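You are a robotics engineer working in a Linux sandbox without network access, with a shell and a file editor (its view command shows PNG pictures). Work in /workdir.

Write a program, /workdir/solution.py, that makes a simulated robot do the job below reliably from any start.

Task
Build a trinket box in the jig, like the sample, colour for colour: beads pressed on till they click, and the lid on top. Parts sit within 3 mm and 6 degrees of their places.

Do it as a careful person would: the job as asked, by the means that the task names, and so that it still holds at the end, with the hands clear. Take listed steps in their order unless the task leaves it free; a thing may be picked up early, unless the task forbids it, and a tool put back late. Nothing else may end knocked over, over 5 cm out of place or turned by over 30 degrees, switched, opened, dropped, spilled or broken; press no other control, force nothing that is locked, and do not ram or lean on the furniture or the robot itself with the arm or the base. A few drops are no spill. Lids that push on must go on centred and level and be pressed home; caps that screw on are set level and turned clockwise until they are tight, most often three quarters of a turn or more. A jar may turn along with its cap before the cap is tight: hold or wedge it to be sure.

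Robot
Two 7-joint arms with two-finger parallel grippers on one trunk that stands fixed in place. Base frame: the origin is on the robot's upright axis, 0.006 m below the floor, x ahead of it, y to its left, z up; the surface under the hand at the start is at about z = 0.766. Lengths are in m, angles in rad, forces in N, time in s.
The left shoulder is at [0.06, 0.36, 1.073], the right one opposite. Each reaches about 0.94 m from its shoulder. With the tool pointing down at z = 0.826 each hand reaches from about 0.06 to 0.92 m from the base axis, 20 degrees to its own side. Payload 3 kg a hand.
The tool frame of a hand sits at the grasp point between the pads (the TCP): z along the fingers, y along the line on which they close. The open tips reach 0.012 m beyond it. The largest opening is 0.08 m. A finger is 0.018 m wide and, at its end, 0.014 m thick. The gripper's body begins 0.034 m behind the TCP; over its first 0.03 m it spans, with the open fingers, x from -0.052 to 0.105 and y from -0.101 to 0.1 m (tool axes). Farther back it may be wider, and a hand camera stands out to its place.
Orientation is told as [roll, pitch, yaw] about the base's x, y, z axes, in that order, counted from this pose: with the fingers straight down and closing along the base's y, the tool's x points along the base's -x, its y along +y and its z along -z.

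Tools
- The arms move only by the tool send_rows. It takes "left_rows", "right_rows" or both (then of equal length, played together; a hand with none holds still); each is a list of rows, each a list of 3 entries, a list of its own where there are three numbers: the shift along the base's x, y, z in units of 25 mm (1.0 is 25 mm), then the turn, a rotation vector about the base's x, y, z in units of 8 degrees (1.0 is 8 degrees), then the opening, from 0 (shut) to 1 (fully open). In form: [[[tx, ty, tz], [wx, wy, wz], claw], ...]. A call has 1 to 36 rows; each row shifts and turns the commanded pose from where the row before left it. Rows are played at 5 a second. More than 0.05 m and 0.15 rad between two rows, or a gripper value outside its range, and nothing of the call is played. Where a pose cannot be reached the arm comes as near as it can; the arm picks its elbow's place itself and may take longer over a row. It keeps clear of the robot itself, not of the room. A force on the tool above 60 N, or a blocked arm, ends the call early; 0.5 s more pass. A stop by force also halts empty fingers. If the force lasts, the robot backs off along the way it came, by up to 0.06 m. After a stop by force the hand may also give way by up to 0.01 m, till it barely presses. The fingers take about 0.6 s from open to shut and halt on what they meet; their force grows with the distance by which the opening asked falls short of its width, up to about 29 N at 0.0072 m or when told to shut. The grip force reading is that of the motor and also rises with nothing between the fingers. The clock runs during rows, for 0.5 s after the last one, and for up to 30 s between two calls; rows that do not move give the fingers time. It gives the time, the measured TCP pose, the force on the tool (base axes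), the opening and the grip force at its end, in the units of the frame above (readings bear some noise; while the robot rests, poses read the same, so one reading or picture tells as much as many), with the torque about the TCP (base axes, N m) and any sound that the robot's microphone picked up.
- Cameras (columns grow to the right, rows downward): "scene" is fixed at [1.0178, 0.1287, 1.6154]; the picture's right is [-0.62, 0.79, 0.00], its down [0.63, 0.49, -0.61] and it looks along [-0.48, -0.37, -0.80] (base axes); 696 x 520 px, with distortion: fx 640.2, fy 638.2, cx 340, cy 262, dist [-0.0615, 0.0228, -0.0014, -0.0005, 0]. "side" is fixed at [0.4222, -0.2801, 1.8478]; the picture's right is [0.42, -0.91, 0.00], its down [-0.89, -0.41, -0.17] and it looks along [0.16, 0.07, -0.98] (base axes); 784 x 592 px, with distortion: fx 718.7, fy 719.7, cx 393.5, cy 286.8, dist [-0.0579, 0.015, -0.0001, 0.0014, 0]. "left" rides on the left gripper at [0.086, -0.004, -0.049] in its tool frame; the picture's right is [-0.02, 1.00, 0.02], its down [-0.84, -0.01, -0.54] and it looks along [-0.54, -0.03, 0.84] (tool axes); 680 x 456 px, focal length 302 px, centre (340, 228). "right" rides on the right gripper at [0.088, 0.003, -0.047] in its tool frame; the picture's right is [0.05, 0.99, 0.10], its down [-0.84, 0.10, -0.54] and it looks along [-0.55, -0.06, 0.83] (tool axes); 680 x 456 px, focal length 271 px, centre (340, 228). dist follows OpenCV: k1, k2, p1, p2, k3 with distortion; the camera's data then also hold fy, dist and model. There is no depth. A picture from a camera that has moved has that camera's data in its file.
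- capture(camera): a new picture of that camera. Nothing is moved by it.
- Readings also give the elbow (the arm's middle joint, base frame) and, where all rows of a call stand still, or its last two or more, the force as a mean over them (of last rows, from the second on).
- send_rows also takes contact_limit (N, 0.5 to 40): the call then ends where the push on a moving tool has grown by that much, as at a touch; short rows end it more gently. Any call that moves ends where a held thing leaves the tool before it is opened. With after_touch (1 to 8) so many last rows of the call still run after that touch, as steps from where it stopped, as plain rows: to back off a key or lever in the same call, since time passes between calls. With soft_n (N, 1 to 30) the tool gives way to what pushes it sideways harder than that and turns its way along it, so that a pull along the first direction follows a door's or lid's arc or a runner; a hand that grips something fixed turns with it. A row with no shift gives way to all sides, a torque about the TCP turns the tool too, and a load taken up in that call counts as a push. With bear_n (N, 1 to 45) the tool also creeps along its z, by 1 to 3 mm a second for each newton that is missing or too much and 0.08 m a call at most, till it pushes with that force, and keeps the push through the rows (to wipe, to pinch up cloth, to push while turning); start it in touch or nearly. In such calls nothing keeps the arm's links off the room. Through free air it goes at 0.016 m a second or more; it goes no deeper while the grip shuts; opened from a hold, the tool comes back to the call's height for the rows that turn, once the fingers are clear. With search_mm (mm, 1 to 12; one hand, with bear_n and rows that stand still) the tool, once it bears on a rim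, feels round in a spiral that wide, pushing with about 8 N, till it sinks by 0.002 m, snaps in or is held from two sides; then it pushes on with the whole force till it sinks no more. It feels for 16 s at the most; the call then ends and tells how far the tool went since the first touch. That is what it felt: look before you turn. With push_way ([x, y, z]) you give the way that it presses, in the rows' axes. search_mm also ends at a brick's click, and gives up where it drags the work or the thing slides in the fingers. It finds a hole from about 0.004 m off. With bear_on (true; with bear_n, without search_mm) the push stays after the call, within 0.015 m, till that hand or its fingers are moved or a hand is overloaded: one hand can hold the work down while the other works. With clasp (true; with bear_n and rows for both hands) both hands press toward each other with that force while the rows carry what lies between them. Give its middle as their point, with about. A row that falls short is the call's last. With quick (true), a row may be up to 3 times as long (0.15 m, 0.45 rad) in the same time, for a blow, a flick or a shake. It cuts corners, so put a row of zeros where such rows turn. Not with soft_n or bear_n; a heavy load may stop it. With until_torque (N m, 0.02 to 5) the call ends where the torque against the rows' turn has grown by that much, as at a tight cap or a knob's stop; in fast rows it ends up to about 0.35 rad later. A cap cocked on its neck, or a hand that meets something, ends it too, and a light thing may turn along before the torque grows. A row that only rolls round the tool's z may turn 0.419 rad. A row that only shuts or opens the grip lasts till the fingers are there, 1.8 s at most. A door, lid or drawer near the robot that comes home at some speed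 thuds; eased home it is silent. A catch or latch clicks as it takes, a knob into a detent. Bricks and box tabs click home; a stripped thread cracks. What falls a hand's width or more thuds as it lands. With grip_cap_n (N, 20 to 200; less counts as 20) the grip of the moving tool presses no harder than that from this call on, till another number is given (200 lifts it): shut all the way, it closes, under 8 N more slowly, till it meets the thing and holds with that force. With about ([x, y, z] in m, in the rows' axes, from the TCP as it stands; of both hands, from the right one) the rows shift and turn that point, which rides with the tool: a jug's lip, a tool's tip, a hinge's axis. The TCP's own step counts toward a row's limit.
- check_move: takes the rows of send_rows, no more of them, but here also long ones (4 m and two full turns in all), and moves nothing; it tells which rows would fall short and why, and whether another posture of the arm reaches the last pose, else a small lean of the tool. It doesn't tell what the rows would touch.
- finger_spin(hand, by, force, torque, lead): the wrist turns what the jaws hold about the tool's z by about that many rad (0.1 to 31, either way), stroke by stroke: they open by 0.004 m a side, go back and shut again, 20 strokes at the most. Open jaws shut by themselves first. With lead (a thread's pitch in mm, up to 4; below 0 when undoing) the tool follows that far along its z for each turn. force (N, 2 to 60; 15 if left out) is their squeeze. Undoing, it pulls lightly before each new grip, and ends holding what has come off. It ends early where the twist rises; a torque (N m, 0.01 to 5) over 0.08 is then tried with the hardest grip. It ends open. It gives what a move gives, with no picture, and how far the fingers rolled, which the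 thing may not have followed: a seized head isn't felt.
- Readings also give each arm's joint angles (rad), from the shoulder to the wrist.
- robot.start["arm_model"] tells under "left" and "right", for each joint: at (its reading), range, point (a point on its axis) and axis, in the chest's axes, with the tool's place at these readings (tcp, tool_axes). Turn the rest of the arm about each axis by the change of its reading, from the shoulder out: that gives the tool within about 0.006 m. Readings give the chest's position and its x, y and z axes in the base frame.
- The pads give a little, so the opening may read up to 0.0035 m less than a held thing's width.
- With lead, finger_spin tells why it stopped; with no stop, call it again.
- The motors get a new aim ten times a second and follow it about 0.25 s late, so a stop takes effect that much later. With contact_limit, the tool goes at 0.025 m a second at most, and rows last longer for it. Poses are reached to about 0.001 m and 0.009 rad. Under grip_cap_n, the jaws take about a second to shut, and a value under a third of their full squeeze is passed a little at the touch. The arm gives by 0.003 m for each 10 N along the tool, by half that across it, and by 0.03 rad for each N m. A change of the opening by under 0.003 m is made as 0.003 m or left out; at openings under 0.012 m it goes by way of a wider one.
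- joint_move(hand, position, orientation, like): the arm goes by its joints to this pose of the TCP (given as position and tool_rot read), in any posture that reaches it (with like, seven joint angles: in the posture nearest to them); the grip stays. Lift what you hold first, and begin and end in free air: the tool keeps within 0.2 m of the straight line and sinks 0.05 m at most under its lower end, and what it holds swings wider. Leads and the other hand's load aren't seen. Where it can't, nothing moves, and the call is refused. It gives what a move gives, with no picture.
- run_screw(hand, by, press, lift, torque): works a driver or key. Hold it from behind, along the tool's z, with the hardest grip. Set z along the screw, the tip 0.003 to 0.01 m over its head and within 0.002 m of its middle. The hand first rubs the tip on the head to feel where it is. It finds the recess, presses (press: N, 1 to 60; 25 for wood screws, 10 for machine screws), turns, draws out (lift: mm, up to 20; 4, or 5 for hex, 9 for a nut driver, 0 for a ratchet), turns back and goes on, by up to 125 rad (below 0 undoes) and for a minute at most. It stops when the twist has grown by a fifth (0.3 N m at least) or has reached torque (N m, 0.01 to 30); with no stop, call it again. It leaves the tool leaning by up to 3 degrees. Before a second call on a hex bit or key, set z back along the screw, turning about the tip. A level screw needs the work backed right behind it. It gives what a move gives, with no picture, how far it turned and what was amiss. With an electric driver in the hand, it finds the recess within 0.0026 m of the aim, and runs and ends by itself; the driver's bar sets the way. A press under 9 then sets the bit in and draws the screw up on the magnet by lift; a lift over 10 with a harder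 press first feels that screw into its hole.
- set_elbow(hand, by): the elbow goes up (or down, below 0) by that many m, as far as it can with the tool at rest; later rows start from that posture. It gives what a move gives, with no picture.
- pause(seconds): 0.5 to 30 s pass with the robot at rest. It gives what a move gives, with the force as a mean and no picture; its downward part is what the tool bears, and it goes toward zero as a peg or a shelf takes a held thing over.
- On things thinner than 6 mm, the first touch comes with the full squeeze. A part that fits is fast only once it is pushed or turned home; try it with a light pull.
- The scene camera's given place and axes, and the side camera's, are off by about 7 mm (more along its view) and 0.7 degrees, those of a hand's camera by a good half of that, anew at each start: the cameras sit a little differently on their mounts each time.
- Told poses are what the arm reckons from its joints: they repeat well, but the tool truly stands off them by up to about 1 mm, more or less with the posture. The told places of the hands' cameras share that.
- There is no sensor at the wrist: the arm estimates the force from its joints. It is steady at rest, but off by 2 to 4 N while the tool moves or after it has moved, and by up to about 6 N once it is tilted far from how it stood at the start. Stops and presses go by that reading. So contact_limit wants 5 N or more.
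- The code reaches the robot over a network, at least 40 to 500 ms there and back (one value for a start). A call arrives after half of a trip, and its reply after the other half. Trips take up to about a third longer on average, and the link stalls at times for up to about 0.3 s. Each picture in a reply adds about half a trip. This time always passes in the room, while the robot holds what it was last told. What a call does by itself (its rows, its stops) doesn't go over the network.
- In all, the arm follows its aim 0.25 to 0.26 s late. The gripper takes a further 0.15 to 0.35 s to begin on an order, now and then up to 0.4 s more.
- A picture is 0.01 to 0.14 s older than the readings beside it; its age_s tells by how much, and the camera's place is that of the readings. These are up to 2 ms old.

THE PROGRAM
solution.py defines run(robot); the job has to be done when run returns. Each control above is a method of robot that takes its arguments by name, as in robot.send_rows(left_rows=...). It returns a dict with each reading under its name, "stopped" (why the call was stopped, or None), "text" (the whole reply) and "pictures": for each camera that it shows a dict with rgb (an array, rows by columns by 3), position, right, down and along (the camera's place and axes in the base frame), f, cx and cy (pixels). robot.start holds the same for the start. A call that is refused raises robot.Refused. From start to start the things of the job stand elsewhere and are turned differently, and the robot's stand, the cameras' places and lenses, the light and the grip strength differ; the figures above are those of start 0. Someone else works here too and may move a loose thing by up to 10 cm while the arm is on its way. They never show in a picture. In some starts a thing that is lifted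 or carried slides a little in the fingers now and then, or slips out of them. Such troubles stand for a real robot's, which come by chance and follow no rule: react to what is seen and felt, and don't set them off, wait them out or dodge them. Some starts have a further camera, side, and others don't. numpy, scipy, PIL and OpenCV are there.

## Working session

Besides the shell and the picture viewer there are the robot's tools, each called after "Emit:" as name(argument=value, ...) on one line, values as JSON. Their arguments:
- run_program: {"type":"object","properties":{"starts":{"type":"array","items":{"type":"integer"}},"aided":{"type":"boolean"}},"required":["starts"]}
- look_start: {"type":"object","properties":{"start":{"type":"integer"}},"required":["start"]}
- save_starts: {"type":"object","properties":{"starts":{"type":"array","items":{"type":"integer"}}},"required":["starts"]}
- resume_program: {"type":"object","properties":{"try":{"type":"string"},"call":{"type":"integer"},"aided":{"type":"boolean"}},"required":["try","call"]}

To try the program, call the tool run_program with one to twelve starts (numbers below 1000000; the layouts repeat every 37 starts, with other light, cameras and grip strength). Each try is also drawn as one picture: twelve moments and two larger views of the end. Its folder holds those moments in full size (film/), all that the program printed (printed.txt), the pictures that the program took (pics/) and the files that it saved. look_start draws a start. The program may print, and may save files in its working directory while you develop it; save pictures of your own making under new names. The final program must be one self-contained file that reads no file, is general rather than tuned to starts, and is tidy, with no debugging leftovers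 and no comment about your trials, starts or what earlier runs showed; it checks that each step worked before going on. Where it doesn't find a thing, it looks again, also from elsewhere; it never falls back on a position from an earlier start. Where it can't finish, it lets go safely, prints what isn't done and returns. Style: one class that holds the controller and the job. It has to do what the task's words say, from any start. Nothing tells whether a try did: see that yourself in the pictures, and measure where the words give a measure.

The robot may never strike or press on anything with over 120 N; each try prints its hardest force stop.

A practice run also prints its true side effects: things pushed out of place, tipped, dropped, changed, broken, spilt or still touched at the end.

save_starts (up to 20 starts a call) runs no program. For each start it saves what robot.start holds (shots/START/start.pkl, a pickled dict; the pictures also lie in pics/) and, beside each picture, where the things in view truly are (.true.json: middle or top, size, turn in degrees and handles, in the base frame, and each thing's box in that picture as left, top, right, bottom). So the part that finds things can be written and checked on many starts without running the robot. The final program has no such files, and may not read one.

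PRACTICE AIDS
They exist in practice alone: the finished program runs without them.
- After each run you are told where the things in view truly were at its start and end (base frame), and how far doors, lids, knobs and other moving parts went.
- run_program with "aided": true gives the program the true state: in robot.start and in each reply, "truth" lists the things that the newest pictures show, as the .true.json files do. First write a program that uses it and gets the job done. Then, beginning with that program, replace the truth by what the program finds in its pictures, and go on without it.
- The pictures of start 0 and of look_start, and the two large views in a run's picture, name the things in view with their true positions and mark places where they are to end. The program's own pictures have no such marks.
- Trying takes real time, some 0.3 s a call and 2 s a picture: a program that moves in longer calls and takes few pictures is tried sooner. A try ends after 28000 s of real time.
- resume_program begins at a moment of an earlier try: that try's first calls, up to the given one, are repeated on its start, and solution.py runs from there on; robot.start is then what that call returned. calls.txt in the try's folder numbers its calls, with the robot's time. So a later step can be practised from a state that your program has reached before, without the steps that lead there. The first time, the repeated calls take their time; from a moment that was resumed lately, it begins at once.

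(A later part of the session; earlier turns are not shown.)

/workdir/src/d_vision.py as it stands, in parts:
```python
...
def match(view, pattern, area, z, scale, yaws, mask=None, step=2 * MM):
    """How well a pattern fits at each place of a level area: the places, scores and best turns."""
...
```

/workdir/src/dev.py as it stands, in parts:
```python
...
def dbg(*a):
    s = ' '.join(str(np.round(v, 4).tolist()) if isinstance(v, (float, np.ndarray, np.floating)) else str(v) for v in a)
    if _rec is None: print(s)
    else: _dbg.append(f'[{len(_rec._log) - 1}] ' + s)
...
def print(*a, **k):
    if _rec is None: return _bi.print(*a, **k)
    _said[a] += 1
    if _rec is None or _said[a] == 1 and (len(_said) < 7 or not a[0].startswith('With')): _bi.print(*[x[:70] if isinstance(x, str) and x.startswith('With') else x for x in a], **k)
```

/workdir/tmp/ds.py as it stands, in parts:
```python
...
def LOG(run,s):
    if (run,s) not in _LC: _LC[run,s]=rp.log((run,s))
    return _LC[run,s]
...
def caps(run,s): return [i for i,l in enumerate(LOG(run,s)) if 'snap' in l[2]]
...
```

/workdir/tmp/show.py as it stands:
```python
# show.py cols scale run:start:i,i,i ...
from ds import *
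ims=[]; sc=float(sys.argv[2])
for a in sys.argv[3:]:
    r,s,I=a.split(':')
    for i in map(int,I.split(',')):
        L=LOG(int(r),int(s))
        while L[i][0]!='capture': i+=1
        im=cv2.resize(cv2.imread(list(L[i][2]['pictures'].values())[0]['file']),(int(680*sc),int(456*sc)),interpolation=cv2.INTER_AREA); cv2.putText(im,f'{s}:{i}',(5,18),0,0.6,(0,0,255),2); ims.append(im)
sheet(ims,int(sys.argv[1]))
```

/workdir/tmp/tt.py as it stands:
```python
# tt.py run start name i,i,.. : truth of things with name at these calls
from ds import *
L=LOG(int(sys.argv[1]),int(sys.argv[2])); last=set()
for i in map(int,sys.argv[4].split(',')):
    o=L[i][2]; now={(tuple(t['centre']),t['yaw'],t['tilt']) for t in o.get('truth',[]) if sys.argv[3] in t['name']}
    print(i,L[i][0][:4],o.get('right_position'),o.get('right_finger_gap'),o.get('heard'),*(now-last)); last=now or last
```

Emit:
run_program(starts=[2,5,6,8,9,13,15,16,20,21,23,24], aided=true)

```text
start 2: the program ran to its end; ended at 1290 s after 523 calls; force stops 0; side effects: none; picture: runs/017_start2/film.png
truly, at the start (base frame, m): purple drilled bar middle [0.751, -0.23, 0.77], turned 19.0 degrees; purple drilled bar middle [0.767, -0.011, 0.77], turned 133.0 degrees; plain drilled bar middle [0.82, -0.342, 0.77], turned -118.0 degrees; plain drilled bar middle [0.794, -0.527, 0.77], turned -71.0 degrees; green drilled bar middle [0.617, -0.067, 0.77], turned 57.0 degrees; green drilled bar middle [0.678, -0.072, 0.77], turned 85.0 degrees; pink drilled bar middle [0.708, 0.043, 0.77], turned 25.0 degrees; pink drilled bar middle [0.7, -0.469, 0.77], turned 3.0 degrees; knobbed stick lid middle [0.647, -0.35, 0.779], turned -104.0 degrees; corner bead middle [0.598, 0.086, 0.772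], turned -90.0 degrees; corner bead middle [0.617, 0.05, 0.772], turned 16.0 degrees; corner bead middle [0.737, -0.35, 0.772], turned 55.0 degrees; corner bead middle [0.676, -0.222, 0.772], turned 60.0 degrees; sample trinket box middle [0.733, 0.214, 0.809], turned -85.0 degrees
truly, at the end (base frame, m): purple drilled bar middle [0.818, -0.131, 0.787], turned 93.0 degrees; purple drilled bar middle [0.729, -0.135, 0.787], turned -87.0 degrees; plain drilled bar middle [0.775, -0.178, 0.798], turned -177.0 degrees; plain drilled bar middle [0.771, -0.088, 0.798], turned -178.0 degrees; green drilled bar middle [0.729, -0.135, 0.809], turned 93.0 degrees; green drilled bar middle [0.818, -0.131, 0.809], turned -88.0 degrees; pink drilled bar middle [0.776, -0.178, 0.82], turned 3.0 degrees; pink drilled bar middle [0.772, -0.088, 0.82], turned 3.0 degrees; knobbed stick lid middle [0.773, -0.133, 0.835], turned -87.0 degrees; corner bead middle [0.727, -0.09, 0.835], turned 93.0 degrees; corner bead middle [0.816, -0.086, 0.835], turned -159.0 degrees; corner bead middle [0.82, -0.176, 0.835], turned -111.0 degrees; corner bead middle [0.731, -0.18, 0.835], turned 115.0 degrees; cotton rag middle [0.712, 0.451, 0.765], its own corners [[0.547, 0.561, 0.766], [0.596, 0.305, 0.767], [0.858, 0.349, 0.765], [0.809, 0.604, 0.767]], 100% lying open
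With the purple bar: the bar is not as it was.
With the purple bar: the right arm was stopped: dropped.
With the plain bar: the right arm was stopped: dropped.
With the green bar: the right arm was stopped: dropped.
With the pink bar: the right arm was stopped: dropped.
With the bead: the right arm was stopped: dropped.
All parts are in their places.
real 1541 cpu 134

start 5: the program ran to its end; ended at 894 s after 423 calls; force stops 0; side effects: none; picture: runs/017_start5/film.png
truly, at the start (base frame, m): purple drilled bar middle [0.615, 0.097, 0.766], turned 179.0 degrees; purple drilled bar middle [0.627, -0.341, 0.766], turned -25.0 degrees; plain drilled bar middle [0.669, -0.003, 0.766], turned -14.0 degrees; plain drilled bar middle [0.775, -0.417, 0.766], turned 139.0 degrees; green drilled bar middle [0.588, 0.063, 0.766], turned -175.0 degrees; green drilled bar middle [0.565, -0.081, 0.766], turned -98.0 degrees; pink drilled bar middle [0.72, -0.252, 0.766], turned -13.0 degrees; pink drilled bar middle [0.647, -0.049, 0.766], turned 6.0 degrees; knobbed stick lid middle [0.601, -0.433, 0.775], turned 15.0 degrees; corner bead middle [0.51, 0.09, 0.768], turned 101.0 degrees; corner bead middle [0.521, -0.284, 0.768], turned -155.0 degrees; corner bead middle [0.624, -0.29, 0.768], turned 161.0 degrees; corner bead middle [0.556, -0.27, 0.768], turned -38.0 degrees; sample trinket box middle [0.617, 0.196, 0.806], turned -97.0 degrees; dowelled stick floor middle [0.679, -0.148, 0.797], turned -85.0 degrees
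truly, at the end (base frame, m): purple drilled bar middle [0.632, -0.153, 0.783], turned 95.0 degrees; purple drilled bar middle [0.725, -0.144, 0.783], turned 95.0 degrees; plain drilled bar middle [0.683, -0.195, 0.795], turned 5.0 degrees; plain drilled bar middle [0.674, -0.102, 0.795], turned 5.0 degrees; green drilled bar middle [0.632, -0.153, 0.806], turned 95.0 degrees; green drilled bar middle [0.725, -0.144, 0.806], turned -84.0 degrees; pink drilled bar middle [0.683, -0.195, 0.818], turned 5.0 degrees; pink drilled bar middle [0.674, -0.102, 0.818], turned 5.0 degrees; knobbed stick lid middle [0.68, -0.149, 0.833], turned 95.0 degrees; corner bead middle [0.628, -0.106, 0.833], turned -75.0 degrees; corner bead middle [0.636, -0.199, 0.833], turned 163.0 degrees; corner bead middle [0.721, -0.098, 0.833], turned 46.0 degrees; corner bead middle [0.729, -0.191, 0.833], turned -17.0 degrees; cotton rag middle [0.604, 0.435, 0.761], its own corners [[0.436, 0.541, 0.761], [0.492, 0.287, 0.762], [0.752, 0.336, 0.761], [0.698, 0.59, 0.762]], 100% lying open; sample trinket box middle [0.617, 0.196, 0.806], turned -97.0 degrees
With the purple bar: the right arm was stopped: dropped.
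With the plain bar: the bar is not as it was.
With the plain bar: the right arm was stopped: dropped.
With the green bar: the right arm was stopped: stopped in row 4 (right
With the bead: the right arm was stopped: dropped.
With the bead: the left arm was stopped: dropped.
All parts are in their places.
real 1194 cpu 134

start 6: the program ran to its end; ended at 1187 s after 528 calls; force stops 0; side effects: none; picture: runs/017_start6/film.png
truly, at the start (base frame, m): purple drilled bar middle [0.82, -0.245, 0.767], turned -73.0 degrees; purple drilled bar middle [0.667, -0.223, 0.767], turned -163.0 degrees; plain drilled bar middle [0.815, -0.405, 0.767], turned 6.0 degrees; plain drilled bar middle [0.807, -0.352, 0.767], turned -174.0 degrees; green drilled bar middle [0.671, 0.15, 0.767], turned -180.0 degrees; green drilled bar middle [0.756, -0.015, 0.767], turned -168.0 degrees; pink drilled bar middle [0.65, -0.099, 0.767], turned -37.0 degrees; pink drilled bar middle [0.725, 0.051, 0.767], turned 179.0 degrees; knobbed stick lid middle [0.682, -0.403, 0.776], turned 105.0 degrees; corner bead middle [0.587, 0.145, 0.77], turned -27.0 degrees; corner bead middle [0.652, -0.028, 0.77], turned -18.0 degrees; corner bead middle [0.626, 0.023, 0.77], turned 25.0 degrees; corner bead middle [0.713, 0.119, 0.77], turned -159.0 degrees; sample trinket box middle [0.718, 0.248, 0.809], turned -81.0 degrees; dowelled stick floor middle [0.777, -0.099, 0.799], turned -86.0 degrees
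truly, at the end (base frame, m): purple drilled bar middle [0.824, -0.096, 0.785], turned 94.0 degrees; purple drilled bar middle [0.729, -0.102, 0.785], turned -86.0 degrees; plain drilled bar middle [0.773, -0.051, 0.797], turned 4.0 degrees; plain drilled bar middle [0.779, -0.147, 0.797], turned -176.0 degrees; green drilled bar middle [0.824, -0.096, 0.809], turned -86.0 degrees; green drilled bar middle [0.729, -0.102, 0.809], turned 94.0 degrees; pink drilled bar middle [0.779, -0.147, 0.821], turned 4.0 degrees; pink drilled bar middle [0.773, -0.052, 0.821], turned -176.0 degrees; knobbed stick lid middle [0.777, -0.098, 0.837], turned -86.0 degrees; corner bead middle [0.827, -0.144, 0.837], turned 160.0 degrees; corner bead middle [0.731, -0.15, 0.837], turned -106.0 degrees; corner bead middle [0.821, -0.048, 0.837], turned 44.0 degrees; corner bead middle [0.725, -0.054, 0.837], turned 129.0 degrees; cotton rag middle [0.705, 0.485, 0.762], its own corners [[0.538, 0.592, 0.763], [0.592, 0.337, 0.764], [0.853, 0.385, 0.762], [0.8, 0.639, 0.764]], 100% lying open
With the plain bar: the right arm was stopped: dropped.
With the pink bar: the right arm was stopped: dropped.
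With the bead: the right arm was stopped: dropped.
All parts are in their places.
real 1475 cpu 131

start 8: the program ran to its end; ended at 656 s after 230 calls; force stops 0; side effects: none; picture: runs/017_start8/film.png
truly, at the start (base frame, m): purple drilled bar middle [0.499, 0.131, 0.762], turned -89.0 degrees; purple drilled bar middle [0.612, -0.237, 0.762], turned 11.0 degrees; plain drilled bar middle [0.574, -0.201, 0.762], turned -171.0 degrees; plain drilled bar middle [0.655, 0.117, 0.762], turned -3.0 degrees; green drilled bar middle [0.73, -0.173, 0.762], turned 155.0 degrees; green drilled bar middle [0.724, -0.393, 0.762], turned 160.0 degrees; pink drilled bar middle [0.609, 0.198, 0.762], turned 168.0 degrees; pink drilled bar middle [0.507, -0.052, 0.762], turned -87.0 degrees; knobbed stick lid middle [0.539, -0.332, 0.77], turned -62.0 degrees; corner bead middle [0.649, 0.043, 0.764], turned -85.0 degrees; corner bead middle [0.703, 0.053, 0.764], turned -63.0 degrees; corner bead middle [0.519, 0.231, 0.764], turned -142.0 degrees; corner bead middle [0.569, 0.103, 0.764], turned 41.0 degrees; dowelled stick floor middle [0.665, -0.057, 0.792], turned -89.0 degrees; sample trinket box middle [0.631, 0.293, 0.801], turned -85.0 degrees; pen stand with a star middle [0.839, -0.046, 0.795], turned -111.0 degrees
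truly, at the end (base frame, m): purple drilled bar middle [0.71, -0.057, 0.782], turned -89.0 degrees; purple drilled bar middle [0.665, -0.199, 0.762], turned 87.0 degrees; plain drilled bar middle [0.572, -0.201, 0.762], turned -169.0 degrees; plain drilled bar middle [0.655, 0.117, 0.762], turned -3.0 degrees; green drilled bar middle [0.73, -0.173, 0.762], turned 155.0 degrees; green drilled bar middle [0.724, -0.393, 0.762], turned 160.0 degrees; pink drilled bar middle [0.609, 0.198, 0.762], turned 168.0 degrees; pink drilled bar middle [0.507, -0.052, 0.762], turned -87.0 degrees; knobbed stick lid middle [0.539, -0.332, 0.77], turned -62.0 degrees; corner bead middle [0.649, 0.043, 0.764], turned -85.0 degrees; corner bead middle [0.703, 0.053, 0.764], turned -63.0 degrees; corner bead middle [0.519, 0.231, 0.764], turned -142.0 degrees; corner bead middle [0.569, 0.103, 0.764], turned 41.0 degrees; sample trinket box middle [0.631, 0.293, 0.801], turned -85.0 degrees; cotton rag middle [0.633, 0.53, 0.757], its own corners [[0.474, 0.648, 0.758], [0.51, 0.39, 0.758], [0.774, 0.421, 0.757], [0.738, 0.678, 0.758]], 100% lying open
With the purple bar: the right arm was stopped: dropped.
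With the purple bar: the bar is not as it was.
Not done: the box lacks purple bar, plain bar, plain bar, green bar, green bar, pink bar, pink bar, bead, bead, bead, bead, lid.
real 799 cpu 130

start 9: the program ran to its end; ended at 1733 s after 863 calls; force stops 0; side effects: none; picture: runs/017_start9/film.png
truly, at the start (base frame, m): purple drilled bar middle [0.739, 0.052, 0.771], turned -161.0 degrees; purple drilled bar middle [0.85, -0.388, 0.771], turned 89.0 degrees; plain drilled bar middle [0.84, -0.29, 0.771], turned 10.0 degrees; plain drilled bar middle [0.808, -0.07, 0.771], turned -154.0 degrees; green drilled bar middle [0.779, 0.014, 0.771], turned -6.0 degrees; green drilled bar middle [0.768, -0.413, 0.771], turned -90.0 degrees; pink drilled bar middle [0.661, -0.47, 0.771], turned -163.0 degrees; pink drilled bar middle [0.648, -0.177, 0.771], turned -152.0 degrees; knobbed stick lid middle [0.663, -0.355, 0.78], turned -109.0 degrees; corner bead middle [0.704, -0.087, 0.774], turned -155.0 degrees; corner bead middle [0.751, -0.284, 0.774], turned 121.0 degrees; corner bead middle [0.637, -0.23, 0.774], turned -102.0 degrees; corner bead middle [0.667, -0.014, 0.774], turned 139.0 degrees; sample trinket box middle [0.744, 0.161, 0.811], turned -96.0 degrees; dowelled stick floor middle [0.779, -0.179, 0.801], turned -91.0 degrees
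truly, at the end (base frame, m): purple drilled bar middle [0.824, -0.18, 0.788], turned -91.0 degrees; purple drilled bar middle [0.734, -0.179, 0.788], turned 89.0 degrees; plain drilled bar middle [0.779, -0.225, 0.799], turned -1.0 degrees; plain drilled bar middle [0.78, -0.134, 0.799], turned 179.0 degrees; green drilled bar middle [0.735, -0.179, 0.811], turned -91.0 degrees; green drilled bar middle [0.824, -0.18, 0.811], turned -91.0 degrees; pink drilled bar middle [0.78, -0.134, 0.822], turned 179.0 degrees; pink drilled bar middle [0.779, -0.224, 0.822], turned 179.0 degrees; knobbed stick lid middle [0.779, -0.178, 0.837], turned -91.0 degrees; corner bead middle [0.825, -0.135, 0.837], turned -36.0 degrees; corner bead middle [0.734, -0.224, 0.837], turned 128.0 degrees; corner bead middle [0.824, -0.225, 0.837], turned 137.0 degrees; corner bead middle [0.735, -0.133, 0.837], turned -42.0 degrees
With the purple bar: the right arm was stopped: dropped.
With the pink bar: the right arm was stopped: dropped.
With the bead: the right arm was stopped: dropped.
With the bead: the bead would not go on.
With the bead: the fingers missed the bead.
With the lid: the right arm was stopped: dropped.
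All parts are in their places.
real 2121 cpu 194

start 13: the program ran to its end; ended at 2330 s after 974 calls; force stops 0; side effects: none; picture: runs/017_start13/film.png
truly, at the start (base frame, m): purple drilled bar middle [0.798, -0.317, 0.775], turned -151.0 degrees; purple drilled bar middle [0.821, -0.37, 0.775], turned -133.0 degrees; plain drilled bar middle [0.814, -0.017, 0.775], turned 86.0 degrees; plain drilled bar middle [0.81, 0.097, 0.775], turned -1.0 degrees; green drilled bar middle [0.724, -0.043, 0.775], turned -63.0 degrees; green drilled bar middle [0.744, -0.478, 0.775], turned -154.0 degrees; pink drilled bar middle [0.706, 0.048, 0.775], turned -19.0 degrees; pink drilled bar middle [0.796, -0.244, 0.775], turned 175.0 degrees; knobbed stick lid middle [0.672, -0.336, 0.784], turned -105.0 degrees; corner bead middle [0.682, -0.204, 0.778], turned -89.0 degrees; corner bead middle [0.674, -0.026, 0.778], turned -128.0 degrees; corner bead middle [0.644, -0.098, 0.778], turned -136.0 degrees; corner bead middle [0.709, -0.234, 0.778], turned -44.0 degrees
truly, at the end (base frame, m): purple drilled bar middle [0.779, -0.167, 0.792], turned 88.0 degrees; purple drilled bar middle [0.87, -0.17, 0.792], turned -92.0 degrees; plain drilled bar middle [0.823, -0.213, 0.804], turned -2.0 degrees; plain drilled bar middle [0.826, -0.123, 0.804], turned -2.0 degrees; green drilled bar middle [0.869, -0.17, 0.815], turned 88.0 degrees; green drilled bar middle [0.779, -0.167, 0.815], turned -92.0 degrees; pink drilled bar middle [0.823, -0.213, 0.826], turned 178.0 degrees; pink drilled bar middle [0.826, -0.123, 0.826], turned 178.0 degrees; knobbed stick lid middle [0.824, -0.168, 0.841], turned -92.0 degrees; corner bead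 middle [0.871, -0.124, 0.841], turned 124.0 degrees; corner bead middle [0.78, -0.121, 0.841], turned 49.0 degrees; corner bead middle [0.868, -0.215, 0.841], turned 94.0 degrees; corner bead middle [0.742, 0.055, 0.778], turned 134.0 degrees
With the purple bar: the right arm was stopped: dropped.
With the plain bar: the right arm was stopped: dropped.
With the green bar: the right arm was stopped: dropped.
With the pink bar: the right arm was stopped: dropped.
With the bead: the right arm was stopped: dropped.
With the bead: the fingers missed the bead.
Not done: the box lacks bead.
real 2471 cpu 235

start 15: the program ran to its end; ended at 1101 s after 501 calls; force stops 0; side effects: none; picture: runs/017_start15/film.png
truly, at the start (base frame, m): purple drilled bar middle [0.717, 0.04, 0.769], turned -159.0 degrees; purple drilled bar middle [0.803, -0.335, 0.769], turned -34.0 degrees; plain drilled bar middle [0.635, -0.201, 0.769], turned 26.0 degrees; plain drilled bar middle [0.658, 0.158, 0.769], turned 21.0 degrees; green drilled bar middle [0.789, -0.205, 0.769], turned 128.0 degrees; green drilled bar middle [0.685, 0.101, 0.769], turned -179.0 degrees; pink drilled bar middle [0.567, -0.07, 0.769], turned 173.0 degrees; pink drilled bar middle [0.699, -0.282, 0.769], turned 30.0 degrees; knobbed stick lid middle [0.655, -0.399, 0.778], turned -8.0 degrees; corner bead middle [0.531, -0.016, 0.771], turned -171.0 degrees; corner bead middle [0.599, 0.091, 0.771], turned -170.0 degrees; corner bead middle [0.538, 0.049, 0.771], turned -12.0 degrees; corner bead middle [0.594, -0.009, 0.771], turned -87.0 degrees; sample trinket box middle [0.643, 0.253, 0.81], turned -75.0 degrees; dowelled stick floor middle [0.722, -0.081, 0.801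], turned -84.0 degrees; cotton rag middle [0.629, 0.499, 0.763], its own corners [[0.459, 0.6, 0.764], [0.522, 0.347, 0.765], [0.781, 0.405, 0.763], [0.719, 0.657, 0.765]], 100% lying open
truly, at the end (base frame, m): purple drilled bar middle [0.769, -0.077, 0.786], turned 97.0 degrees; purple drilled bar middle [0.674, -0.088, 0.786], turned -84.0 degrees; plain drilled bar middle [0.727, -0.13, 0.798], turned 6.0 degrees; plain drilled bar middle [0.716, -0.035, 0.798], turned 6.0 degrees; green drilled bar middle [0.769, -0.077, 0.81], turned 96.0 degrees; green drilled bar middle [0.674, -0.088, 0.81], turned 96.0 degrees; pink drilled bar middle [0.726, -0.13, 0.822], turned -173.0 degrees; pink drilled bar middle [0.716, -0.035, 0.822], turned -173.0 degrees; knobbed stick lid middle [0.721, -0.082, 0.838], turned 96.0 degrees; corner bead middle [0.774, -0.125, 0.838], turned 172.0 degrees; corner bead middle [0.668, -0.04, 0.838], turned 6.0 degrees; corner bead middle [0.679, -0.135, 0.838], turned 49.0 degrees; corner bead middle [0.763, -0.029, 0.838], turned 83.0 degrees; cotton rag middle [0.629, 0.499, 0.763], its own corners [[0.459, 0.6, 0.764], [0.522, 0.347, 0.765], [0.781, 0.405, 0.763], [0.719, 0.657, 0.765]], 100% lying open; sample trinket box middle [0.643, 0.253, 0.81], turned -75.0 degrees
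With the purple bar: the right arm was stopped: dropped.
With the plain bar: the right arm was stopped: stopped in row 11 (righ
With the pink bar: the right arm was stopped: dropped.
With the bead: the right arm was stopped: dropped.
All parts are in their places.
real 1326 cpu 151

start 16: the program ran to its end; ended at 1201 s after 463 calls; force stops 0; side effects: none; picture: runs/017_start16/film.png
truly, at the start (base frame, m): purple drilled bar middle [0.746, -0.28, 0.773], turned 3.0 degrees; purple drilled bar middle [0.835, -0.441, 0.773], turned -38.0 degrees; plain drilled bar middle [0.828, 0.037, 0.773], turned 27.0 degrees; plain drilled bar middle [0.683, -0.024, 0.773], turned -85.0 degrees; green drilled bar middle [0.815, -0.053, 0.773], turned 177.0 degrees; green drilled bar middle [0.717, -0.364, 0.773], turned 57.0 degrees; pink drilled bar middle [0.611, -0.391, 0.773], turned 55.0 degrees; pink drilled bar middle [0.792, 0.082, 0.773], turned 173.0 degrees; knobbed stick lid middle [0.636, -0.255, 0.781], turned 58.0 degrees; corner bead middle [0.659, 0.081, 0.775], turned 55.0 degrees; corner bead middle [0.641, -0.133, 0.775], turned -59.0 degrees; corner bead middle [0.701, -0.173, 0.775], turned -38.0 degrees; corner bead middle [0.636, -0.027, 0.775], turned -114.0 degrees
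truly, at the end (base frame, m): purple drilled bar middle [0.833, -0.153, 0.79], turned -98.0 degrees; purple drilled bar middle [0.74, -0.141, 0.79], turned 82.0 degrees; plain drilled bar middle [0.793, -0.101, 0.802], turned -7.0 degrees; plain drilled bar middle [0.78, -0.193, 0.802], turned 173.0 degrees; green drilled bar middle [0.74, -0.141, 0.814], turned 82.0 degrees; green drilled bar middle [0.833, -0.153, 0.814], turned -98.0 degrees; pink drilled bar middle [0.78, -0.193, 0.825], turned -8.0 degrees; pink drilled bar middle [0.793, -0.1, 0.825], turned -8.0 degrees; knobbed stick lid middle [0.647, -0.204, 0.781], turned 85.0 degrees; corner bead middle [0.734, -0.187, 0.84], turned 28.0 degrees; corner bead middle [0.827, -0.2, 0.84], turned 111.0 degrees; corner bead middle [0.839, -0.107, 0.84], turned -63.0 degrees; corner bead middle [0.746, -0.094, 0.84], turned 69.0 degrees
With the purple bar: the right arm was stopped: dropped.
With the plain bar: the right arm was stopped: dropped.
With the plain bar: the left arm was stopped: dropped.
With the pink bar: the bar is not as it was.
With the bead: the right arm was stopped: dropped.
With the lid: the right arm was stopped: dropped.
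Not done: the box lacks lid.
real 1493 cpu 157

start 20: the program ran to its end; ended at 1012 s after 469 calls; force stops 0; side effects: none; picture: runs/017_start20/film.png
truly, at the start (base frame, m): purple drilled bar middle [0.63, -0.09, 0.771], turned 32.0 degrees; purple drilled bar middle [0.812, -0.254, 0.771], turned 32.0 degrees; plain drilled bar middle [0.847, -0.441, 0.771], turned 38.0 degrees; plain drilled bar middle [0.799, -0.326, 0.771], turned 3.0 degrees; green drilled bar middle [0.662, 0.04, 0.771], turned 65.0 degrees; green drilled bar middle [0.768, 0.046, 0.771], turned -50.0 degrees; pink drilled bar middle [0.758, 0.172, 0.771], turned 10.0 degrees; pink drilled bar middle [0.824, -0.175, 0.771], turned 174.0 degrees; knobbed stick lid middle [0.62, -0.286, 0.779], turned -96.0 degrees; corner bead middle [0.62, 0.03, 0.773], turned -167.0 degrees; corner bead middle [0.594, 0.124, 0.773], turned -92.0 degrees; corner bead middle [0.676, -0.198, 0.773], turned -42.0 degrees; corner bead middle [0.737, 0.01, 0.773], turned -46.0 degrees; sample trinket box middle [0.728, 0.273, 0.81], turned -64.0 degrees; dowelled stick floor middle [0.766, -0.082, 0.8], turned -89.0 degrees; turf offcut middle [0.992, 0.226, 0.768], turned -89.0 degrees
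truly, at the end (base frame, m): purple drilled bar middle [0.72, -0.082, 0.787], turned 90.0 degrees; purple drilled bar middle [0.809, -0.083, 0.787], turned -90.0 degrees; plain drilled bar middle [0.765, -0.038, 0.798], turned 0.0 degrees; plain drilled bar middle [0.765, -0.127, 0.798], turned -1.0 degrees; green drilled bar middle [0.809, -0.083, 0.81], turned -90.0 degrees; green drilled bar middle [0.72, -0.083, 0.81], turned -90.0 degrees; pink drilled bar middle [0.765, -0.038, 0.821], turned 180.0 degrees; pink drilled bar middle [0.765, -0.127, 0.821], turned 180.0 degrees; knobbed stick lid middle [0.765, -0.081, 0.836], turned -90.0 degrees; corner bead middle [0.72, -0.038, 0.835], turned -88.0 degrees; corner bead middle [0.72, -0.127, 0.835], turned -50.0 degrees; corner bead middle [0.81, -0.127, 0.835], turned 139.0 degrees; corner bead middle [0.81, -0.038, 0.835], turned 42.0 degrees
With the plain bar: the right arm was stopped: dropped.
With the pink bar: the right arm was stopped: stopped in row 9 (right 
With the bead: the right arm was stopped: dropped.
All parts are in their places.
real 1314 cpu 136

start 21: the program ran to its end; ended at 1756 s after 815 calls; force stops 0; side effects: none; picture: runs/017_start21/film.png
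truly, at the start (base frame, m): purple drilled bar middle [0.643, -0.091, 0.766], turned 7.0 degrees; purple drilled bar middle [0.743, -0.339, 0.766], turned 48.0 degrees; plain drilled bar middle [0.602, -0.369, 0.766], turned -1.0 degrees; plain drilled bar middle [0.521, 0.001, 0.766], turned 112.0 degrees; green drilled bar middle [0.56, -0.195, 0.766], turned -104.0 degrees; green drilled bar middle [0.731, -0.512, 0.766], turned 148.0 degrees; pink drilled bar middle [0.689, -0.03, 0.766], turned 3.0 degrees; pink drilled bar middle [0.626, -0.558, 0.766], turned 97.0 degrees; knobbed stick lid middle [0.553, -0.455, 0.774], turned 80.0 degrees; corner bead middle [0.561, -0.312, 0.768], turned 13.0 degrees; corner bead middle [0.525, -0.07, 0.768], turned -103.0 degrees; corner bead middle [0.515, -0.31, 0.768], turned -104.0 degrees; corner bead middle [0.509, -0.201, 0.768], turned -162.0 degrees; sample trinket box middle [0.648, 0.121, 0.804], turned -36.0 degrees; dowelled stick floor middle [0.664, -0.229, 0.795], turned -94.0 degrees
truly, at the end (base frame, m): purple drilled bar middle [0.708, -0.231, 0.782], turned 86.0 degrees; purple drilled bar middle [0.619, -0.225, 0.782], turned -94.0 degrees; plain drilled bar middle [0.666, -0.184, 0.793], turned 177.0 degrees; plain drilled bar middle [0.661, -0.273, 0.793], turned -4.0 degrees; green drilled bar middle [0.619, -0.225, 0.804], turned -94.0 degrees; green drilled bar middle [0.708, -0.231, 0.804], turned -94.0 degrees; pink drilled bar middle [0.667, -0.184, 0.815], turned -4.0 degrees; pink drilled bar middle [0.661, -0.273, 0.815], turned 176.0 degrees; knobbed stick lid middle [0.664, -0.228, 0.83], turned 86.0 degrees; corner bead middle [0.68, -0.382, 0.768], turned -1.0 degrees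; corner bead middle [0.711, -0.187, 0.83], turned 70.0 degrees; corner bead middle [0.705, -0.276, 0.83], turned -113.0 degrees; corner bead middle [0.622, -0.181, 0.83], turned -113.0 degrees; cotton rag middle [0.674, 0.359, 0.761], its own corners [[0.523, 0.488, 0.761], [0.541, 0.228, 0.762], [0.806, 0.24, 0.761], [0.789, 0.499, 0.762]], 100% lying open; dowelled stick floor middle [0.664, -0.228, 0.795], turned -94.0 degrees
With the purple bar: the right arm was stopped: dropped.
With the plain bar: the right arm was stopped: dropped.
With the green bar: the right arm was stopped: dropped.
With the pink bar: the bar is not as it was.
With the bead: the right arm was stopped: dropped.
With the bead: the left arm was stopped: dropped.
Not done: the box lacks bead.
real 1992 cpu 172

start 23: the program ran to its end; ended at 1639 s after 655 calls; force stops 0; side effects: none; picture: runs/017_start23/film.png
truly, at the start (base frame, m): purple drilled bar middle [0.629, 0.044, 0.765], turned -173.0 degrees; purple drilled bar middle [0.677, -0.475, 0.765], turned -8.0 degrees; plain drilled bar middle [0.672, -0.415, 0.765], turned -178.0 degrees; plain drilled bar middle [0.76, -0.045, 0.765], turned 174.0 degrees; green drilled bar middle [0.692, 0.001, 0.765], turned -178.0 degrees; green drilled bar middle [0.746, -0.284, 0.765], turned -6.0 degrees; pink drilled bar middle [0.591, -0.143, 0.765], turned -26.0 degrees; pink drilled bar middle [0.715, -0.373, 0.765], turned 15.0 degrees; knobbed stick lid middle [0.608, -0.313, 0.774], turned -95.0 degrees; corner bead middle [0.58, -0.056, 0.768], turned -87.0 degrees; corner bead middle [0.558, 0.008, 0.768], turned 1.0 degrees; corner bead middle [0.532, -0.272, 0.768], turned 79.0 degrees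; corner bead middle [0.565, -0.192, 0.768], turned -160.0 degrees; sample trinket box middle [0.671, 0.152, 0.804], turned -87.0 degrees; dowelled stick floor middle [0.714, -0.186, 0.795], turned -86.0 degrees; cotton rag middle [0.652, 0.399, 0.761], its own corners [[0.486, 0.508, 0.761], [0.536, 0.253, 0.762], [0.798, 0.297, 0.76], [0.749, 0.552, 0.762]], 100% lying open
truly, at the end (base frame, m): purple drilled bar middle [0.669, -0.188, 0.782], turned 94.0 degrees; purple drilled bar middle [0.758, -0.182, 0.782], turned -86.0 degrees; plain drilled bar middle [0.716, -0.229, 0.793], turned 4.0 degrees; plain drilled bar middle [0.711, -0.141, 0.793], turned -176.0 degrees; green drilled bar middle [0.669, -0.188, 0.804], turned -86.0 degrees; green drilled bar middle [0.758, -0.182, 0.804], turned -86.0 degrees; pink drilled bar middle [0.711, -0.14, 0.815], turned 4.0 degrees; pink drilled bar middle [0.716, -0.23, 0.815], turned 3.0 degrees; knobbed stick lid middle [0.713, -0.184, 0.83], turned 94.0 degrees; corner bead middle [0.755, -0.138, 0.83], turned 117.0 degrees; corner bead middle [0.761, -0.227, 0.83], turned -175.0 degrees; corner bead middle [0.666, -0.143, 0.83], turned -99.0 degrees; corner bead middle [0.662, -0.276, 0.768], turned 118.0 degrees; cotton rag middle [0.652, 0.399, 0.761], its own corners [[0.486, 0.508, 0.761], [0.536, 0.253, 0.762], [0.798, 0.297, 0.76], [0.749, 0.552, 0.762]], 100% lying open
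With the purple bar: the right arm was stopped: dropped.
With the green bar: the right arm was stopped: dropped.
With the bead: the right arm was stopped: dropped.
With the bead: something was in the way to the bead.
With the lid: the right arm was stopped: dropped.
Not done: the box lacks bead.
real 1965 cpu 297

start 24: the program ran to its end; ended at 978 s after 449 calls; force stops 0; side effects: none; picture: runs/017_start24/film.png
truly, at the start (base frame, m): purple drilled bar middle [0.637, -0.435, 0.766], turned 153.0 degrees; purple drilled bar middle [0.675, -0.31, 0.766], turned -116.0 degrees; plain drilled bar middle [0.784, -0.521, 0.766], turned 14.0 degrees; plain drilled bar middle [0.64, -0.096, 0.766], turned -92.0 degrees; green drilled bar middle [0.818, -0.123, 0.766], turned -169.0 degrees; green drilled bar middle [0.72, -0.045, 0.766], turned -172.0 degrees; pink drilled bar middle [0.786, -0.392, 0.766], turned 157.0 degrees; pink drilled bar middle [0.78, -0.174, 0.766], turned -12.0 degrees; knobbed stick lid middle [0.648, -0.552, 0.775], turned -169.0 degrees; corner bead middle [0.682, -0.214, 0.769], turned 125.0 degrees; corner bead middle [0.639, -0.183, 0.769], turned 124.0 degrees; corner bead middle [0.685, -0.132, 0.769], turned -44.0 degrees; corner bead middle [0.727, -0.097, 0.769], turned -65.0 degrees; sample trinket box middle [0.798, 0.089, 0.805], turned -99.0 degrees
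truly, at the end (base frame, m): purple drilled bar middle [0.828, -0.268, 0.783], turned -96.0 degrees; purple drilled bar middle [0.739, -0.259, 0.783], turned -96.0 degrees; plain drilled bar middle [0.779, -0.308, 0.794], turned -6.0 degrees; plain drilled bar middle [0.788, -0.22, 0.794], turned 174.0 degrees; green drilled bar middle [0.739, -0.259, 0.805], turned 84.0 degrees; green drilled bar middle [0.827, -0.268, 0.805], turned -96.0 degrees; pink drilled bar middle [0.779, -0.308, 0.816], turned -6.0 degrees; pink drilled bar middle [0.788, -0.22, 0.816], turned 174.0 degrees; knobbed stick lid middle [0.784, -0.263, 0.831], turned -96.0 degrees; corner bead middle [0.832, -0.224, 0.831], turned 154.0 degrees; corner bead middle [0.823, -0.312, 0.831], turned -72.0 degrees; corner bead middle [0.744, -0.215, 0.831], turned 130.0 degrees; corner bead middle [0.735, -0.303, 0.831], turned -95.0 degrees
With the purple bar: the right arm was stopped: dropped.
With the plain bar: the bar is not as it was.
With the green bar: the right arm was stopped: dropped.
With the lid: the right arm was stopped: dropped.
All parts are in their places.
real 1259 cpu 117
```

```bash
cd /workdir; cat > tmp/ev.sh <<'E'
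#!/bin/bash
# ev.sh run start [from] [to] : main events
grep -E "plan|MISHAP|DROP|stray|hole|unwound" /workdir/runs/$(printf %03d $1)_start$2/dbg.txt | awk -F'[][]' -v a=${3:-0} -v b=${4:-99999} '$2>=a && $2<=b' | sed -E 's/([0-9]\.[0-9]{3})[0-9]+/\1/g; s/True/T/g; s/False/F/g; s/, /,/g; s/the (right|left) arm was stopped: //' | grep -v "MISHAP dropped" | cut -c1-110
E
chmod +x tmp/ev.sh; tmp/ev.sh 17 8 | head -24; echo; tmp/ev.sh 17 16 395 | head -14
```

```text
[25] unwound None [-0.086,-0.667,-0.103,2.806,-0.073,1.002,-0.124]
[45] plan 0 purple bar fit right (0,2,8,0) 0.2 [0.611,-0.236] T F F
[55] DROP 0 purple bar [-19.0,-121.0,55.0]
[61] plan 0 purple bar fit right (0,2,8,0) 0.0 [0.499,0.130] T F F
[82] plan 1 purple bar lay right (0,2,8,0) 6.7 [0.646,-0.186] F F F
[85] MISHAP the bar is not as it was
[96] plan 1 purple bar stroke left F 1.2 [0.631,-0.234] F F F
[107] plan 1 purple bar stroke left F 1.2 [0.631,-0.233] F F F
[128] plan 1 purple bar stroke left F 1.4 [0.618,-0.232] F F F
[142] plan 1 purple bar stroke left F 1.7 [0.617,-0.232] F F F
[160] plan 1 purple bar stroke left F 1.7 [0.617,-0.233] F F F
[174] plan 1 purple bar stroke left F 2.8 [0.611,-0.230] F F F
[188] plan 1 purple bar stroke left F 2.9 [0.610,-0.229] F F F
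[198] plan 1 purple bar stroke right F 0.6 [0.628,-0.24] F F F
[216] plan 1 purple bar fit right (0,2,8,0) 0.0 [0.681,-0.266] T F F
[226] DROP 1 purple bar [-4.0,-133.0,56.0]

[400] stray lid None 0.616 [0.774,-0.191,0.823] 85.913 62.765
[400] plan 12 lid lay right (10,14,0,60) 25.3 [0.774,-0.184] T T F
[406] MISHAP the fingers missed the lid
[422] stray lid None 0.683 [0.777,-0.099,0.823] -174.911 67.731
[422] MISHAP no lid can be taken
[437] stray lid None 0.686 [0.781,-0.096,0.821] -163.052 60.383
[437] plan 12 lid lay left (25,14,0,0) 24.8 [0.777,-0.104] T T F
[444] MISHAP the fingers missed the lid
[460] stray lid None 0.648 [0.785,-0.100,0.819] 82.174 64.643
[460] MISHAP no lid can be taken
[462] unwound None [-0.084,-0.682,-0.099,2.793,-0.077,1.03,-0.12]
```

```bash
cd /workdir/tmp && ./ev.sh 17 16 370 399; python3 tt.py 17 16 knobbed 385,390,394,396,398,400,420 | cut -c1-200; python3 - <<'E'
from ds import *
import re
L=LOG(17,8)
for line in open(f'../runs/017_start8/dbg.txt'):
    m=re.match(r'\[(\d+)\] (stroke|plan)',line)
    if not m or not 80<int(m[1])<210: continue
    i=int(m[1]); n,k,o=L[i]
    T=[t for t in o.get('truth',[]) if 'purple drilled' in t['name'] and t['centre'][1]<-0.15]
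    if m[2]=='plan': print('\n',i,line.split('[')[2][:16],end=' ')
    else: print(line.split('] [')[1].split(',')[2].strip(']\n'),end='N ')
    print(*[(t['centre'][:2],t['yaw'],t['tilt']) for t in T],end=' ')
print(caps(17,16)[-36:])
E
python3 show.py 3 0.6 17:8:82,85,96,99 17:16:394,396,398,400,414
```

```text
[380] plan 12 lid fit right (10,14,0,0) 0.0 [0.635,-0.255] T F F
[390] DROP 12 lid [-85.0,-78.0,126.0]
385 send [0.6355, -0.2558, 0.7938] 0.0165 None ((0.636, -0.255, 0.781), 58.0, 0)
390 send [0.692, -0.2141, 0.8925] 0.0 None ((0.647, -0.204, 0.781), 85.0, 180)
394 capt None None None
396 capt None None None
398 capt None None None
400 capt None None None
420 capt None None None

 82 0.6464, -0.1866] ([0.646, -0.187], 73.0, 90) 
 96 0.6317, -0.2349] ([0.632, -0.233], 73.0, 90)  6.0N ([0.633, -0.234], 73.0, 90)  1.8N ([0.632, -0.234], 73.0, 90)  -0.7N ([0.632, -0.234], 73.0, 90) 
 107 0.6317, -0.2334] ([0.632, -0.234], 73.0, 90)  1.3N ([0.62, -0.231], 70.0, 90)  1.0N ([0.62, -0.231], 70.0, 90)  -1.1N ([0.62, -0.231], 70.0, 90) 
 128 0.6187, -0.2327] ([0.62, -0.231], 70.0, 90)  10.1N ([0.62, -0.232], 70.0, 90)  0.8N ([0.618, -0.231], 68.0, 90)  -0.3N ([0.618, -0.231], 68.0, 90) 
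 142 0.6171, -0.2323] ([0.618, -0.231], 68.0, 90)  7.7N ([0.618, -0.232], 67.0, 90)  -0.3N ([0.618, -0.232], 67.0, 90)  -0.2N ([0.618, -0.232], 67.0, 90) 
 160 0.617, -0.2337]  ([0.618, -0.232], 67.0, 90)  8.0N ([0.614, -0.231], 64.0, 92)  0.7N ([0.612, -0.23], 61.0, 90)  0.7N ([0.612, -0.23], 61.0, 90) 
 174 0.611, -0.2302]  ([0.612, -0.23], 61.0, 90)  6.7N ([0.612, -0.23], 61.0, 90)  0.6N ([0.611, -0.229], 60.0, 90)  -1.1N ([0.611, -0.229], 60.0, 90) 
 188 0.6105, -0.2295] ([0.611, -0.229], 60.0, 90)  7.5N ([0.612, -0.23], 60.0, 90)  10.2N ([0.624, -0.238], 60.0, 91)  0.4N ([0.629, -0.239], 60.0, 90) 
 198 0.628, -0.24] Fa ([0.629, -0.239], 60.0, 90)  0.2N ([0.681, -0.267], 58.0, 0)  -0.5N ([0.681, -0.267], 58.0, 0)  -2.2N ([0.681, -0.267], 58.0, 0) [351, 355, 357, 359, 362, 367, 380, 383, 387, 394, 396, 398, 400, 403, 410, 412, 414, 416, 418, 420, 422, 425, 427, 429, 431, 433, 435, 437, 441, 448, 450, 452, 454, 456, 458, 460]
```

View /workdir/tmp/m.png

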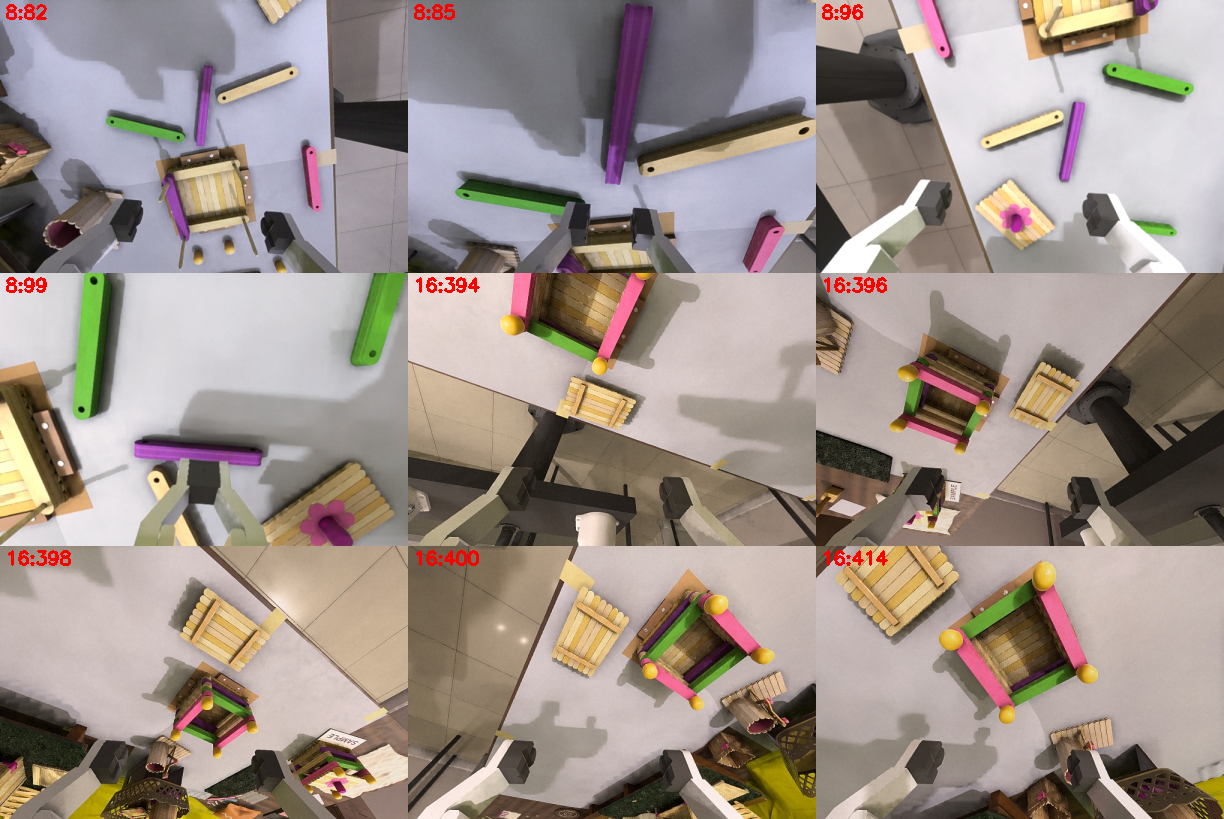

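```bash
cd /workdir/tmp; for s in 13 21 23; do echo "== $s"; ./ev.sh 17 $s | grep -vE "unwound| bar |lid" | awk '/DROP/{f=1} f' | cut -c1-90 | head -24; done
```

```text
== 13
[363] DROP 8 bead [-77.0,65.0,91.0]
[377] hole 1.0 [0.0,0.0,1.0]
[377] plan 8 bead lay right (-22,2,-3,0) 6.7 [0.734,0.008] F F F
[400] hole 1.0 [0.0,0.0,1.0]
[400] plan 8 bead lay right (-22,2,-3,0) 6.2 [0.748,0.022] F F F
[423] hole 1.0 [0.0,0.0,1.0]
[423] plan 8 bead lay right (-22,2,-3,0) 6.1 [0.747,0.028] F F F
[446] hole 1.0 [0.0,0.0,1.0]
[446] plan 8 bead lay right (-22,2,-3,0) 6.1 [0.747,0.035] F F F
[469] hole 1.0 [0.0,0.0,1.0]
[469] plan 8 bead lay right (-22,2,-3,0) 6.1 [0.75,0.032] F F F
[492] hole 1.0 [0.0,0.0,1.0]
[492] plan 8 bead lay right (-22,2,-3,0) 6.0 [0.750,0.039] F F F
[511] hole -0.0 [0.990,0.0,0.139]
[511] plan 8 bead fit right (16,2,0,0) 0.0 [0.681,-0.203] T F F
[533] hole -0.0 [0.990,0.0,0.139]
[533] plan 9 bead fit right (8,2,0,0) 0.0 [0.643,-0.097] T F F
[543] DROP 9 bead [-123.0,-15.0,50.0]
[557] hole 0.876 [0.0,0.0,1.0]
[557] plan 9 bead lay left (-22,2,-3,0) 6.0 [0.719,-0.100] F F F
[582] hole 0.778 [-0.857,-0.495,0.139]
[582] plan 9 bead lay right (-22,2,-3,0) 6.0 [0.671,-0.122] F F F
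[596] hole -0.0 [0.990,0.0,0.139]
[596] plan 9 bead fit right (8,2,0,0) 0.0 [0.669,-0.115] T F F
== 21
[341] DROP 9 bead [32.0,-71.0,105.0]
[353] hole -0.0 [0.990,0.0,0.139]
[353] plan 9 bead fit right (8,2,0,0) 0.9 [0.515,-0.309] T F F
[388] hole -0.0 [0.990,0.0,0.139]
[388] plan 10 bead fit left (0,2,0,0) 0.0 [0.508,-0.200] T F F
[398] DROP 10 bead [-144.0,21.0,48.0]
[405] hole -0.0 [0.990,0.0,0.139]
[405] plan 10 bead fit left (0,2,0,0) 0.0 [0.521,-0.197] T F F
[451] hole 0.624 [-0.968,-0.205,0.139]
[451] plan 11 bead lay right (0,7,0,0) 24.8 [0.734,-0.368] F F F
[455] MISHAP something was in the way to the bead
[469] hole 0.634 [-0.913,-0.406,0.0]
[469] plan 11 bead lay right (0,2,0,0) 25.0 [0.734,-0.368] F F F
[493] hole 0.746 [-0.103,-0.984,0.139]
[493] plan 11 bead lay right (0,2,0,0) 18.8 [0.678,-0.378] F F F
[515] hole 0.720 [-0.0,-0.990,0.139]
[515] plan 11 bead lay right (0,2,0,0) 18.8 [0.680,-0.382] F F F
[537] hole 0.679 [-0.103,-0.984,0.139]
[537] plan 11 bead lay right (0,2,0,0) 18.8 [0.680,-0.382] F F F
[559] hole 0.687 [-0.0,-0.990,0.139]
[559] plan 11 bead lay right (0,2,0,0) 18.8 [0.680,-0.382] F F F
[581] hole 0.678 [-0.0,-0.990,0.139]
[581] plan 11 bead lay right (0,2,0,0) 18.8 [0.681,-0.381] F F F
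[603] hole 0.776 [-0.0,-0.990,0.139]
== 23
[266] DROP 9 bead [-58.0,-86.0,72.0]
[272] hole -0.0 [0.990,0.0,0.139]
[272] plan 9 bead fit right (0,2,0,0) 0.0 [0.557,0.007] T F F
[309] hole -0.0 [0.990,0.0,0.139]
[309] plan 10 bead fit left (0,2,0,0) 0.0 [0.530,-0.271] T F F
[347] hole -0.0 [0.990,0.0,0.139]
[347] plan 11 bead lay right (0,7,0,0) 13.4 [0.662,-0.275] T F F
[351] MISHAP something was in the way to the bead
[363] hole -0.0 [0.990,0.0,0.139]
[363] plan 11 bead lay right (0,7,0,0) 13.5 [0.662,-0.276] T F F
[367] MISHAP something was in the way to the bead
[379] hole -0.0 [0.990,0.0,0.139]
[379] plan 11 bead lay right (0,7,0,0) 13.9 [0.662,-0.275] T F F
[383] MISHAP something was in the way to the bead
[395] hole -0.0 [0.990,0.0,0.139]
[395] plan 11 bead lay right (-15,7,0,0) 14.1 [0.662,-0.275] T F F
[399] MISHAP something was in the way to the bead
[411] hole -0.0 [0.990,0.0,0.139]
[411] plan 11 bead lay right (-15,7,0,0) 14.1 [0.662,-0.275] T F F
[415] MISHAP something was in the way to the bead
[427] hole -0.0 [0.990,0.0,0.139]
[427] plan 11 bead lay right (-15,7,0,0) 14.1 [0.662,-0.275] T F F
[431] MISHAP something was in the way to the bead
[443] hole -0.0 [0.990,0.0,0.139]
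```

```bash
cd /workdir/tmp && cat > tb.py <<'E'
# tb.py run start from to : truth of beads near the tool, on changes
from ds import *
run,s,a,z=map(int,sys.argv[1:5]); L=LOG(run,s); last=None; name=sys.argv[5] if len(sys.argv)>5 else 'bead'
for i in range(a,z):
    n,k,o=L[i]
    if n!='send_rows': continue
    h='right' if 'right_rows' in k else 'left'; p=np.array(o[h+'_position'])
    T=[t for t in o.get('truth',[]) if name in t['name'] and norm(t['centre'][:2]-p[:2])<0.04]
    now=[(t['centre'],int(t['yaw']),t['tilt']) for t in T]
    if T and now!=last or o['stopped']: print(i,h[0],(p*1000).round().astype(int).tolist(),'gap',round(o[h+'_finger_gap']*1000,1),*now,'STOP' if o['stopped'] else '',o.get('heard') or '')
    last=now or last
E
python3 tb.py 17 13 376 412; python3 tb.py 17 13 556 597; echo; python3 tb.py 17 23 347 353;  python3 tb.py 17 21 451 456; python3 show.py 3 0.6 17:23:347,350 17:21:451,454,493 17:13:384
```

```text
378 r [732, 8, 877] gap 30.0 ([0.735, 0.009, 0.778], -83, 90)  
382 r [732, 8, 786] gap 15.2 ([0.736, 0.008, 0.778], -91, 90)  
383 r [732, 8, 816] gap 15.2 ([0.736, 0.008, 0.807], -91, 90)  
385 r [748, 19, 818] gap 15.2 ([0.748, 0.025, 0.811], 115, 157)  
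387 r [749, 18, 785] gap 15.2 ([0.749, 0.025, 0.779], 114, 157)  
388 r [749, 18, 785] gap 30.0 ([0.749, 0.021, 0.778], 112, 180)  
393 r [679, -24, 905] gap 79.9 ([0.674, -0.026, 0.778], -128, 0)  
401 r [746, 22, 876] gap 30.7 ([0.749, 0.021, 0.778], 112, 180)  
405 r [746, 22, 786] gap 15.2 ([0.749, 0.022, 0.778], 112, 180)  
406 r [746, 21, 815] gap 15.2 ([0.749, 0.021, 0.807], 112, 180)  
408 r [748, 26, 820] gap 15.2 ([0.748, 0.033, 0.814], 9, 113)  
410 r [747, 26, 786] gap 15.2 ([0.748, 0.033, 0.78], 9, 113)  
411 r [747, 26, 786] gap 30.4 ([0.748, 0.028, 0.778], 0, 90)  
560 l [717, -99, 876] gap 30.0 ([0.72, -0.101, 0.778], 88, 180)  
565 l [716, -100, 815] gap 16.2 ([0.72, -0.1, 0.806], 88, 180)  
567 l [670, -120, 819] gap 16.2 ([0.675, -0.117, 0.812], -61, 113)  
569 l [670, -121, 787] gap 16.2 ([0.675, -0.117, 0.78], -61, 113)  
570 l [670, -121, 787] gap 30.4 ([0.672, -0.122, 0.778], -59, 90)  
587 r [675, -121, 786] gap 15.2 ([0.672, -0.123, 0.778], -59, 90)  
588 r [674, -121, 816] gap 15.2 ([0.672, -0.123, 0.807], -59, 90)  
590 r [669, -115, 819] gap 15.2 ([0.671, -0.121, 0.813], -145, 23)  
592 r [669, -113, 786] gap 15.2 ([0.671, -0.12, 0.78], -145, 23) STOP 
593 r [669, -113, 786] gap 30.4 ([0.67, -0.116, 0.778], -144, 0)  

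348 r [662, -276, 868] gap 34.1 ([0.662, -0.276, 0.768], 118, 0)  
351 r [663, -275, 782] gap 33.8 ([0.662, -0.276, 0.768], 118, 0) STOP 
452 r [733, -369, 869] gap 34.5 ([0.735, -0.369, 0.768], -74, 90)  
455 r [734, -369, 782] gap 34.5 ([0.735, -0.369, 0.768], -74, 90) STOP 
```

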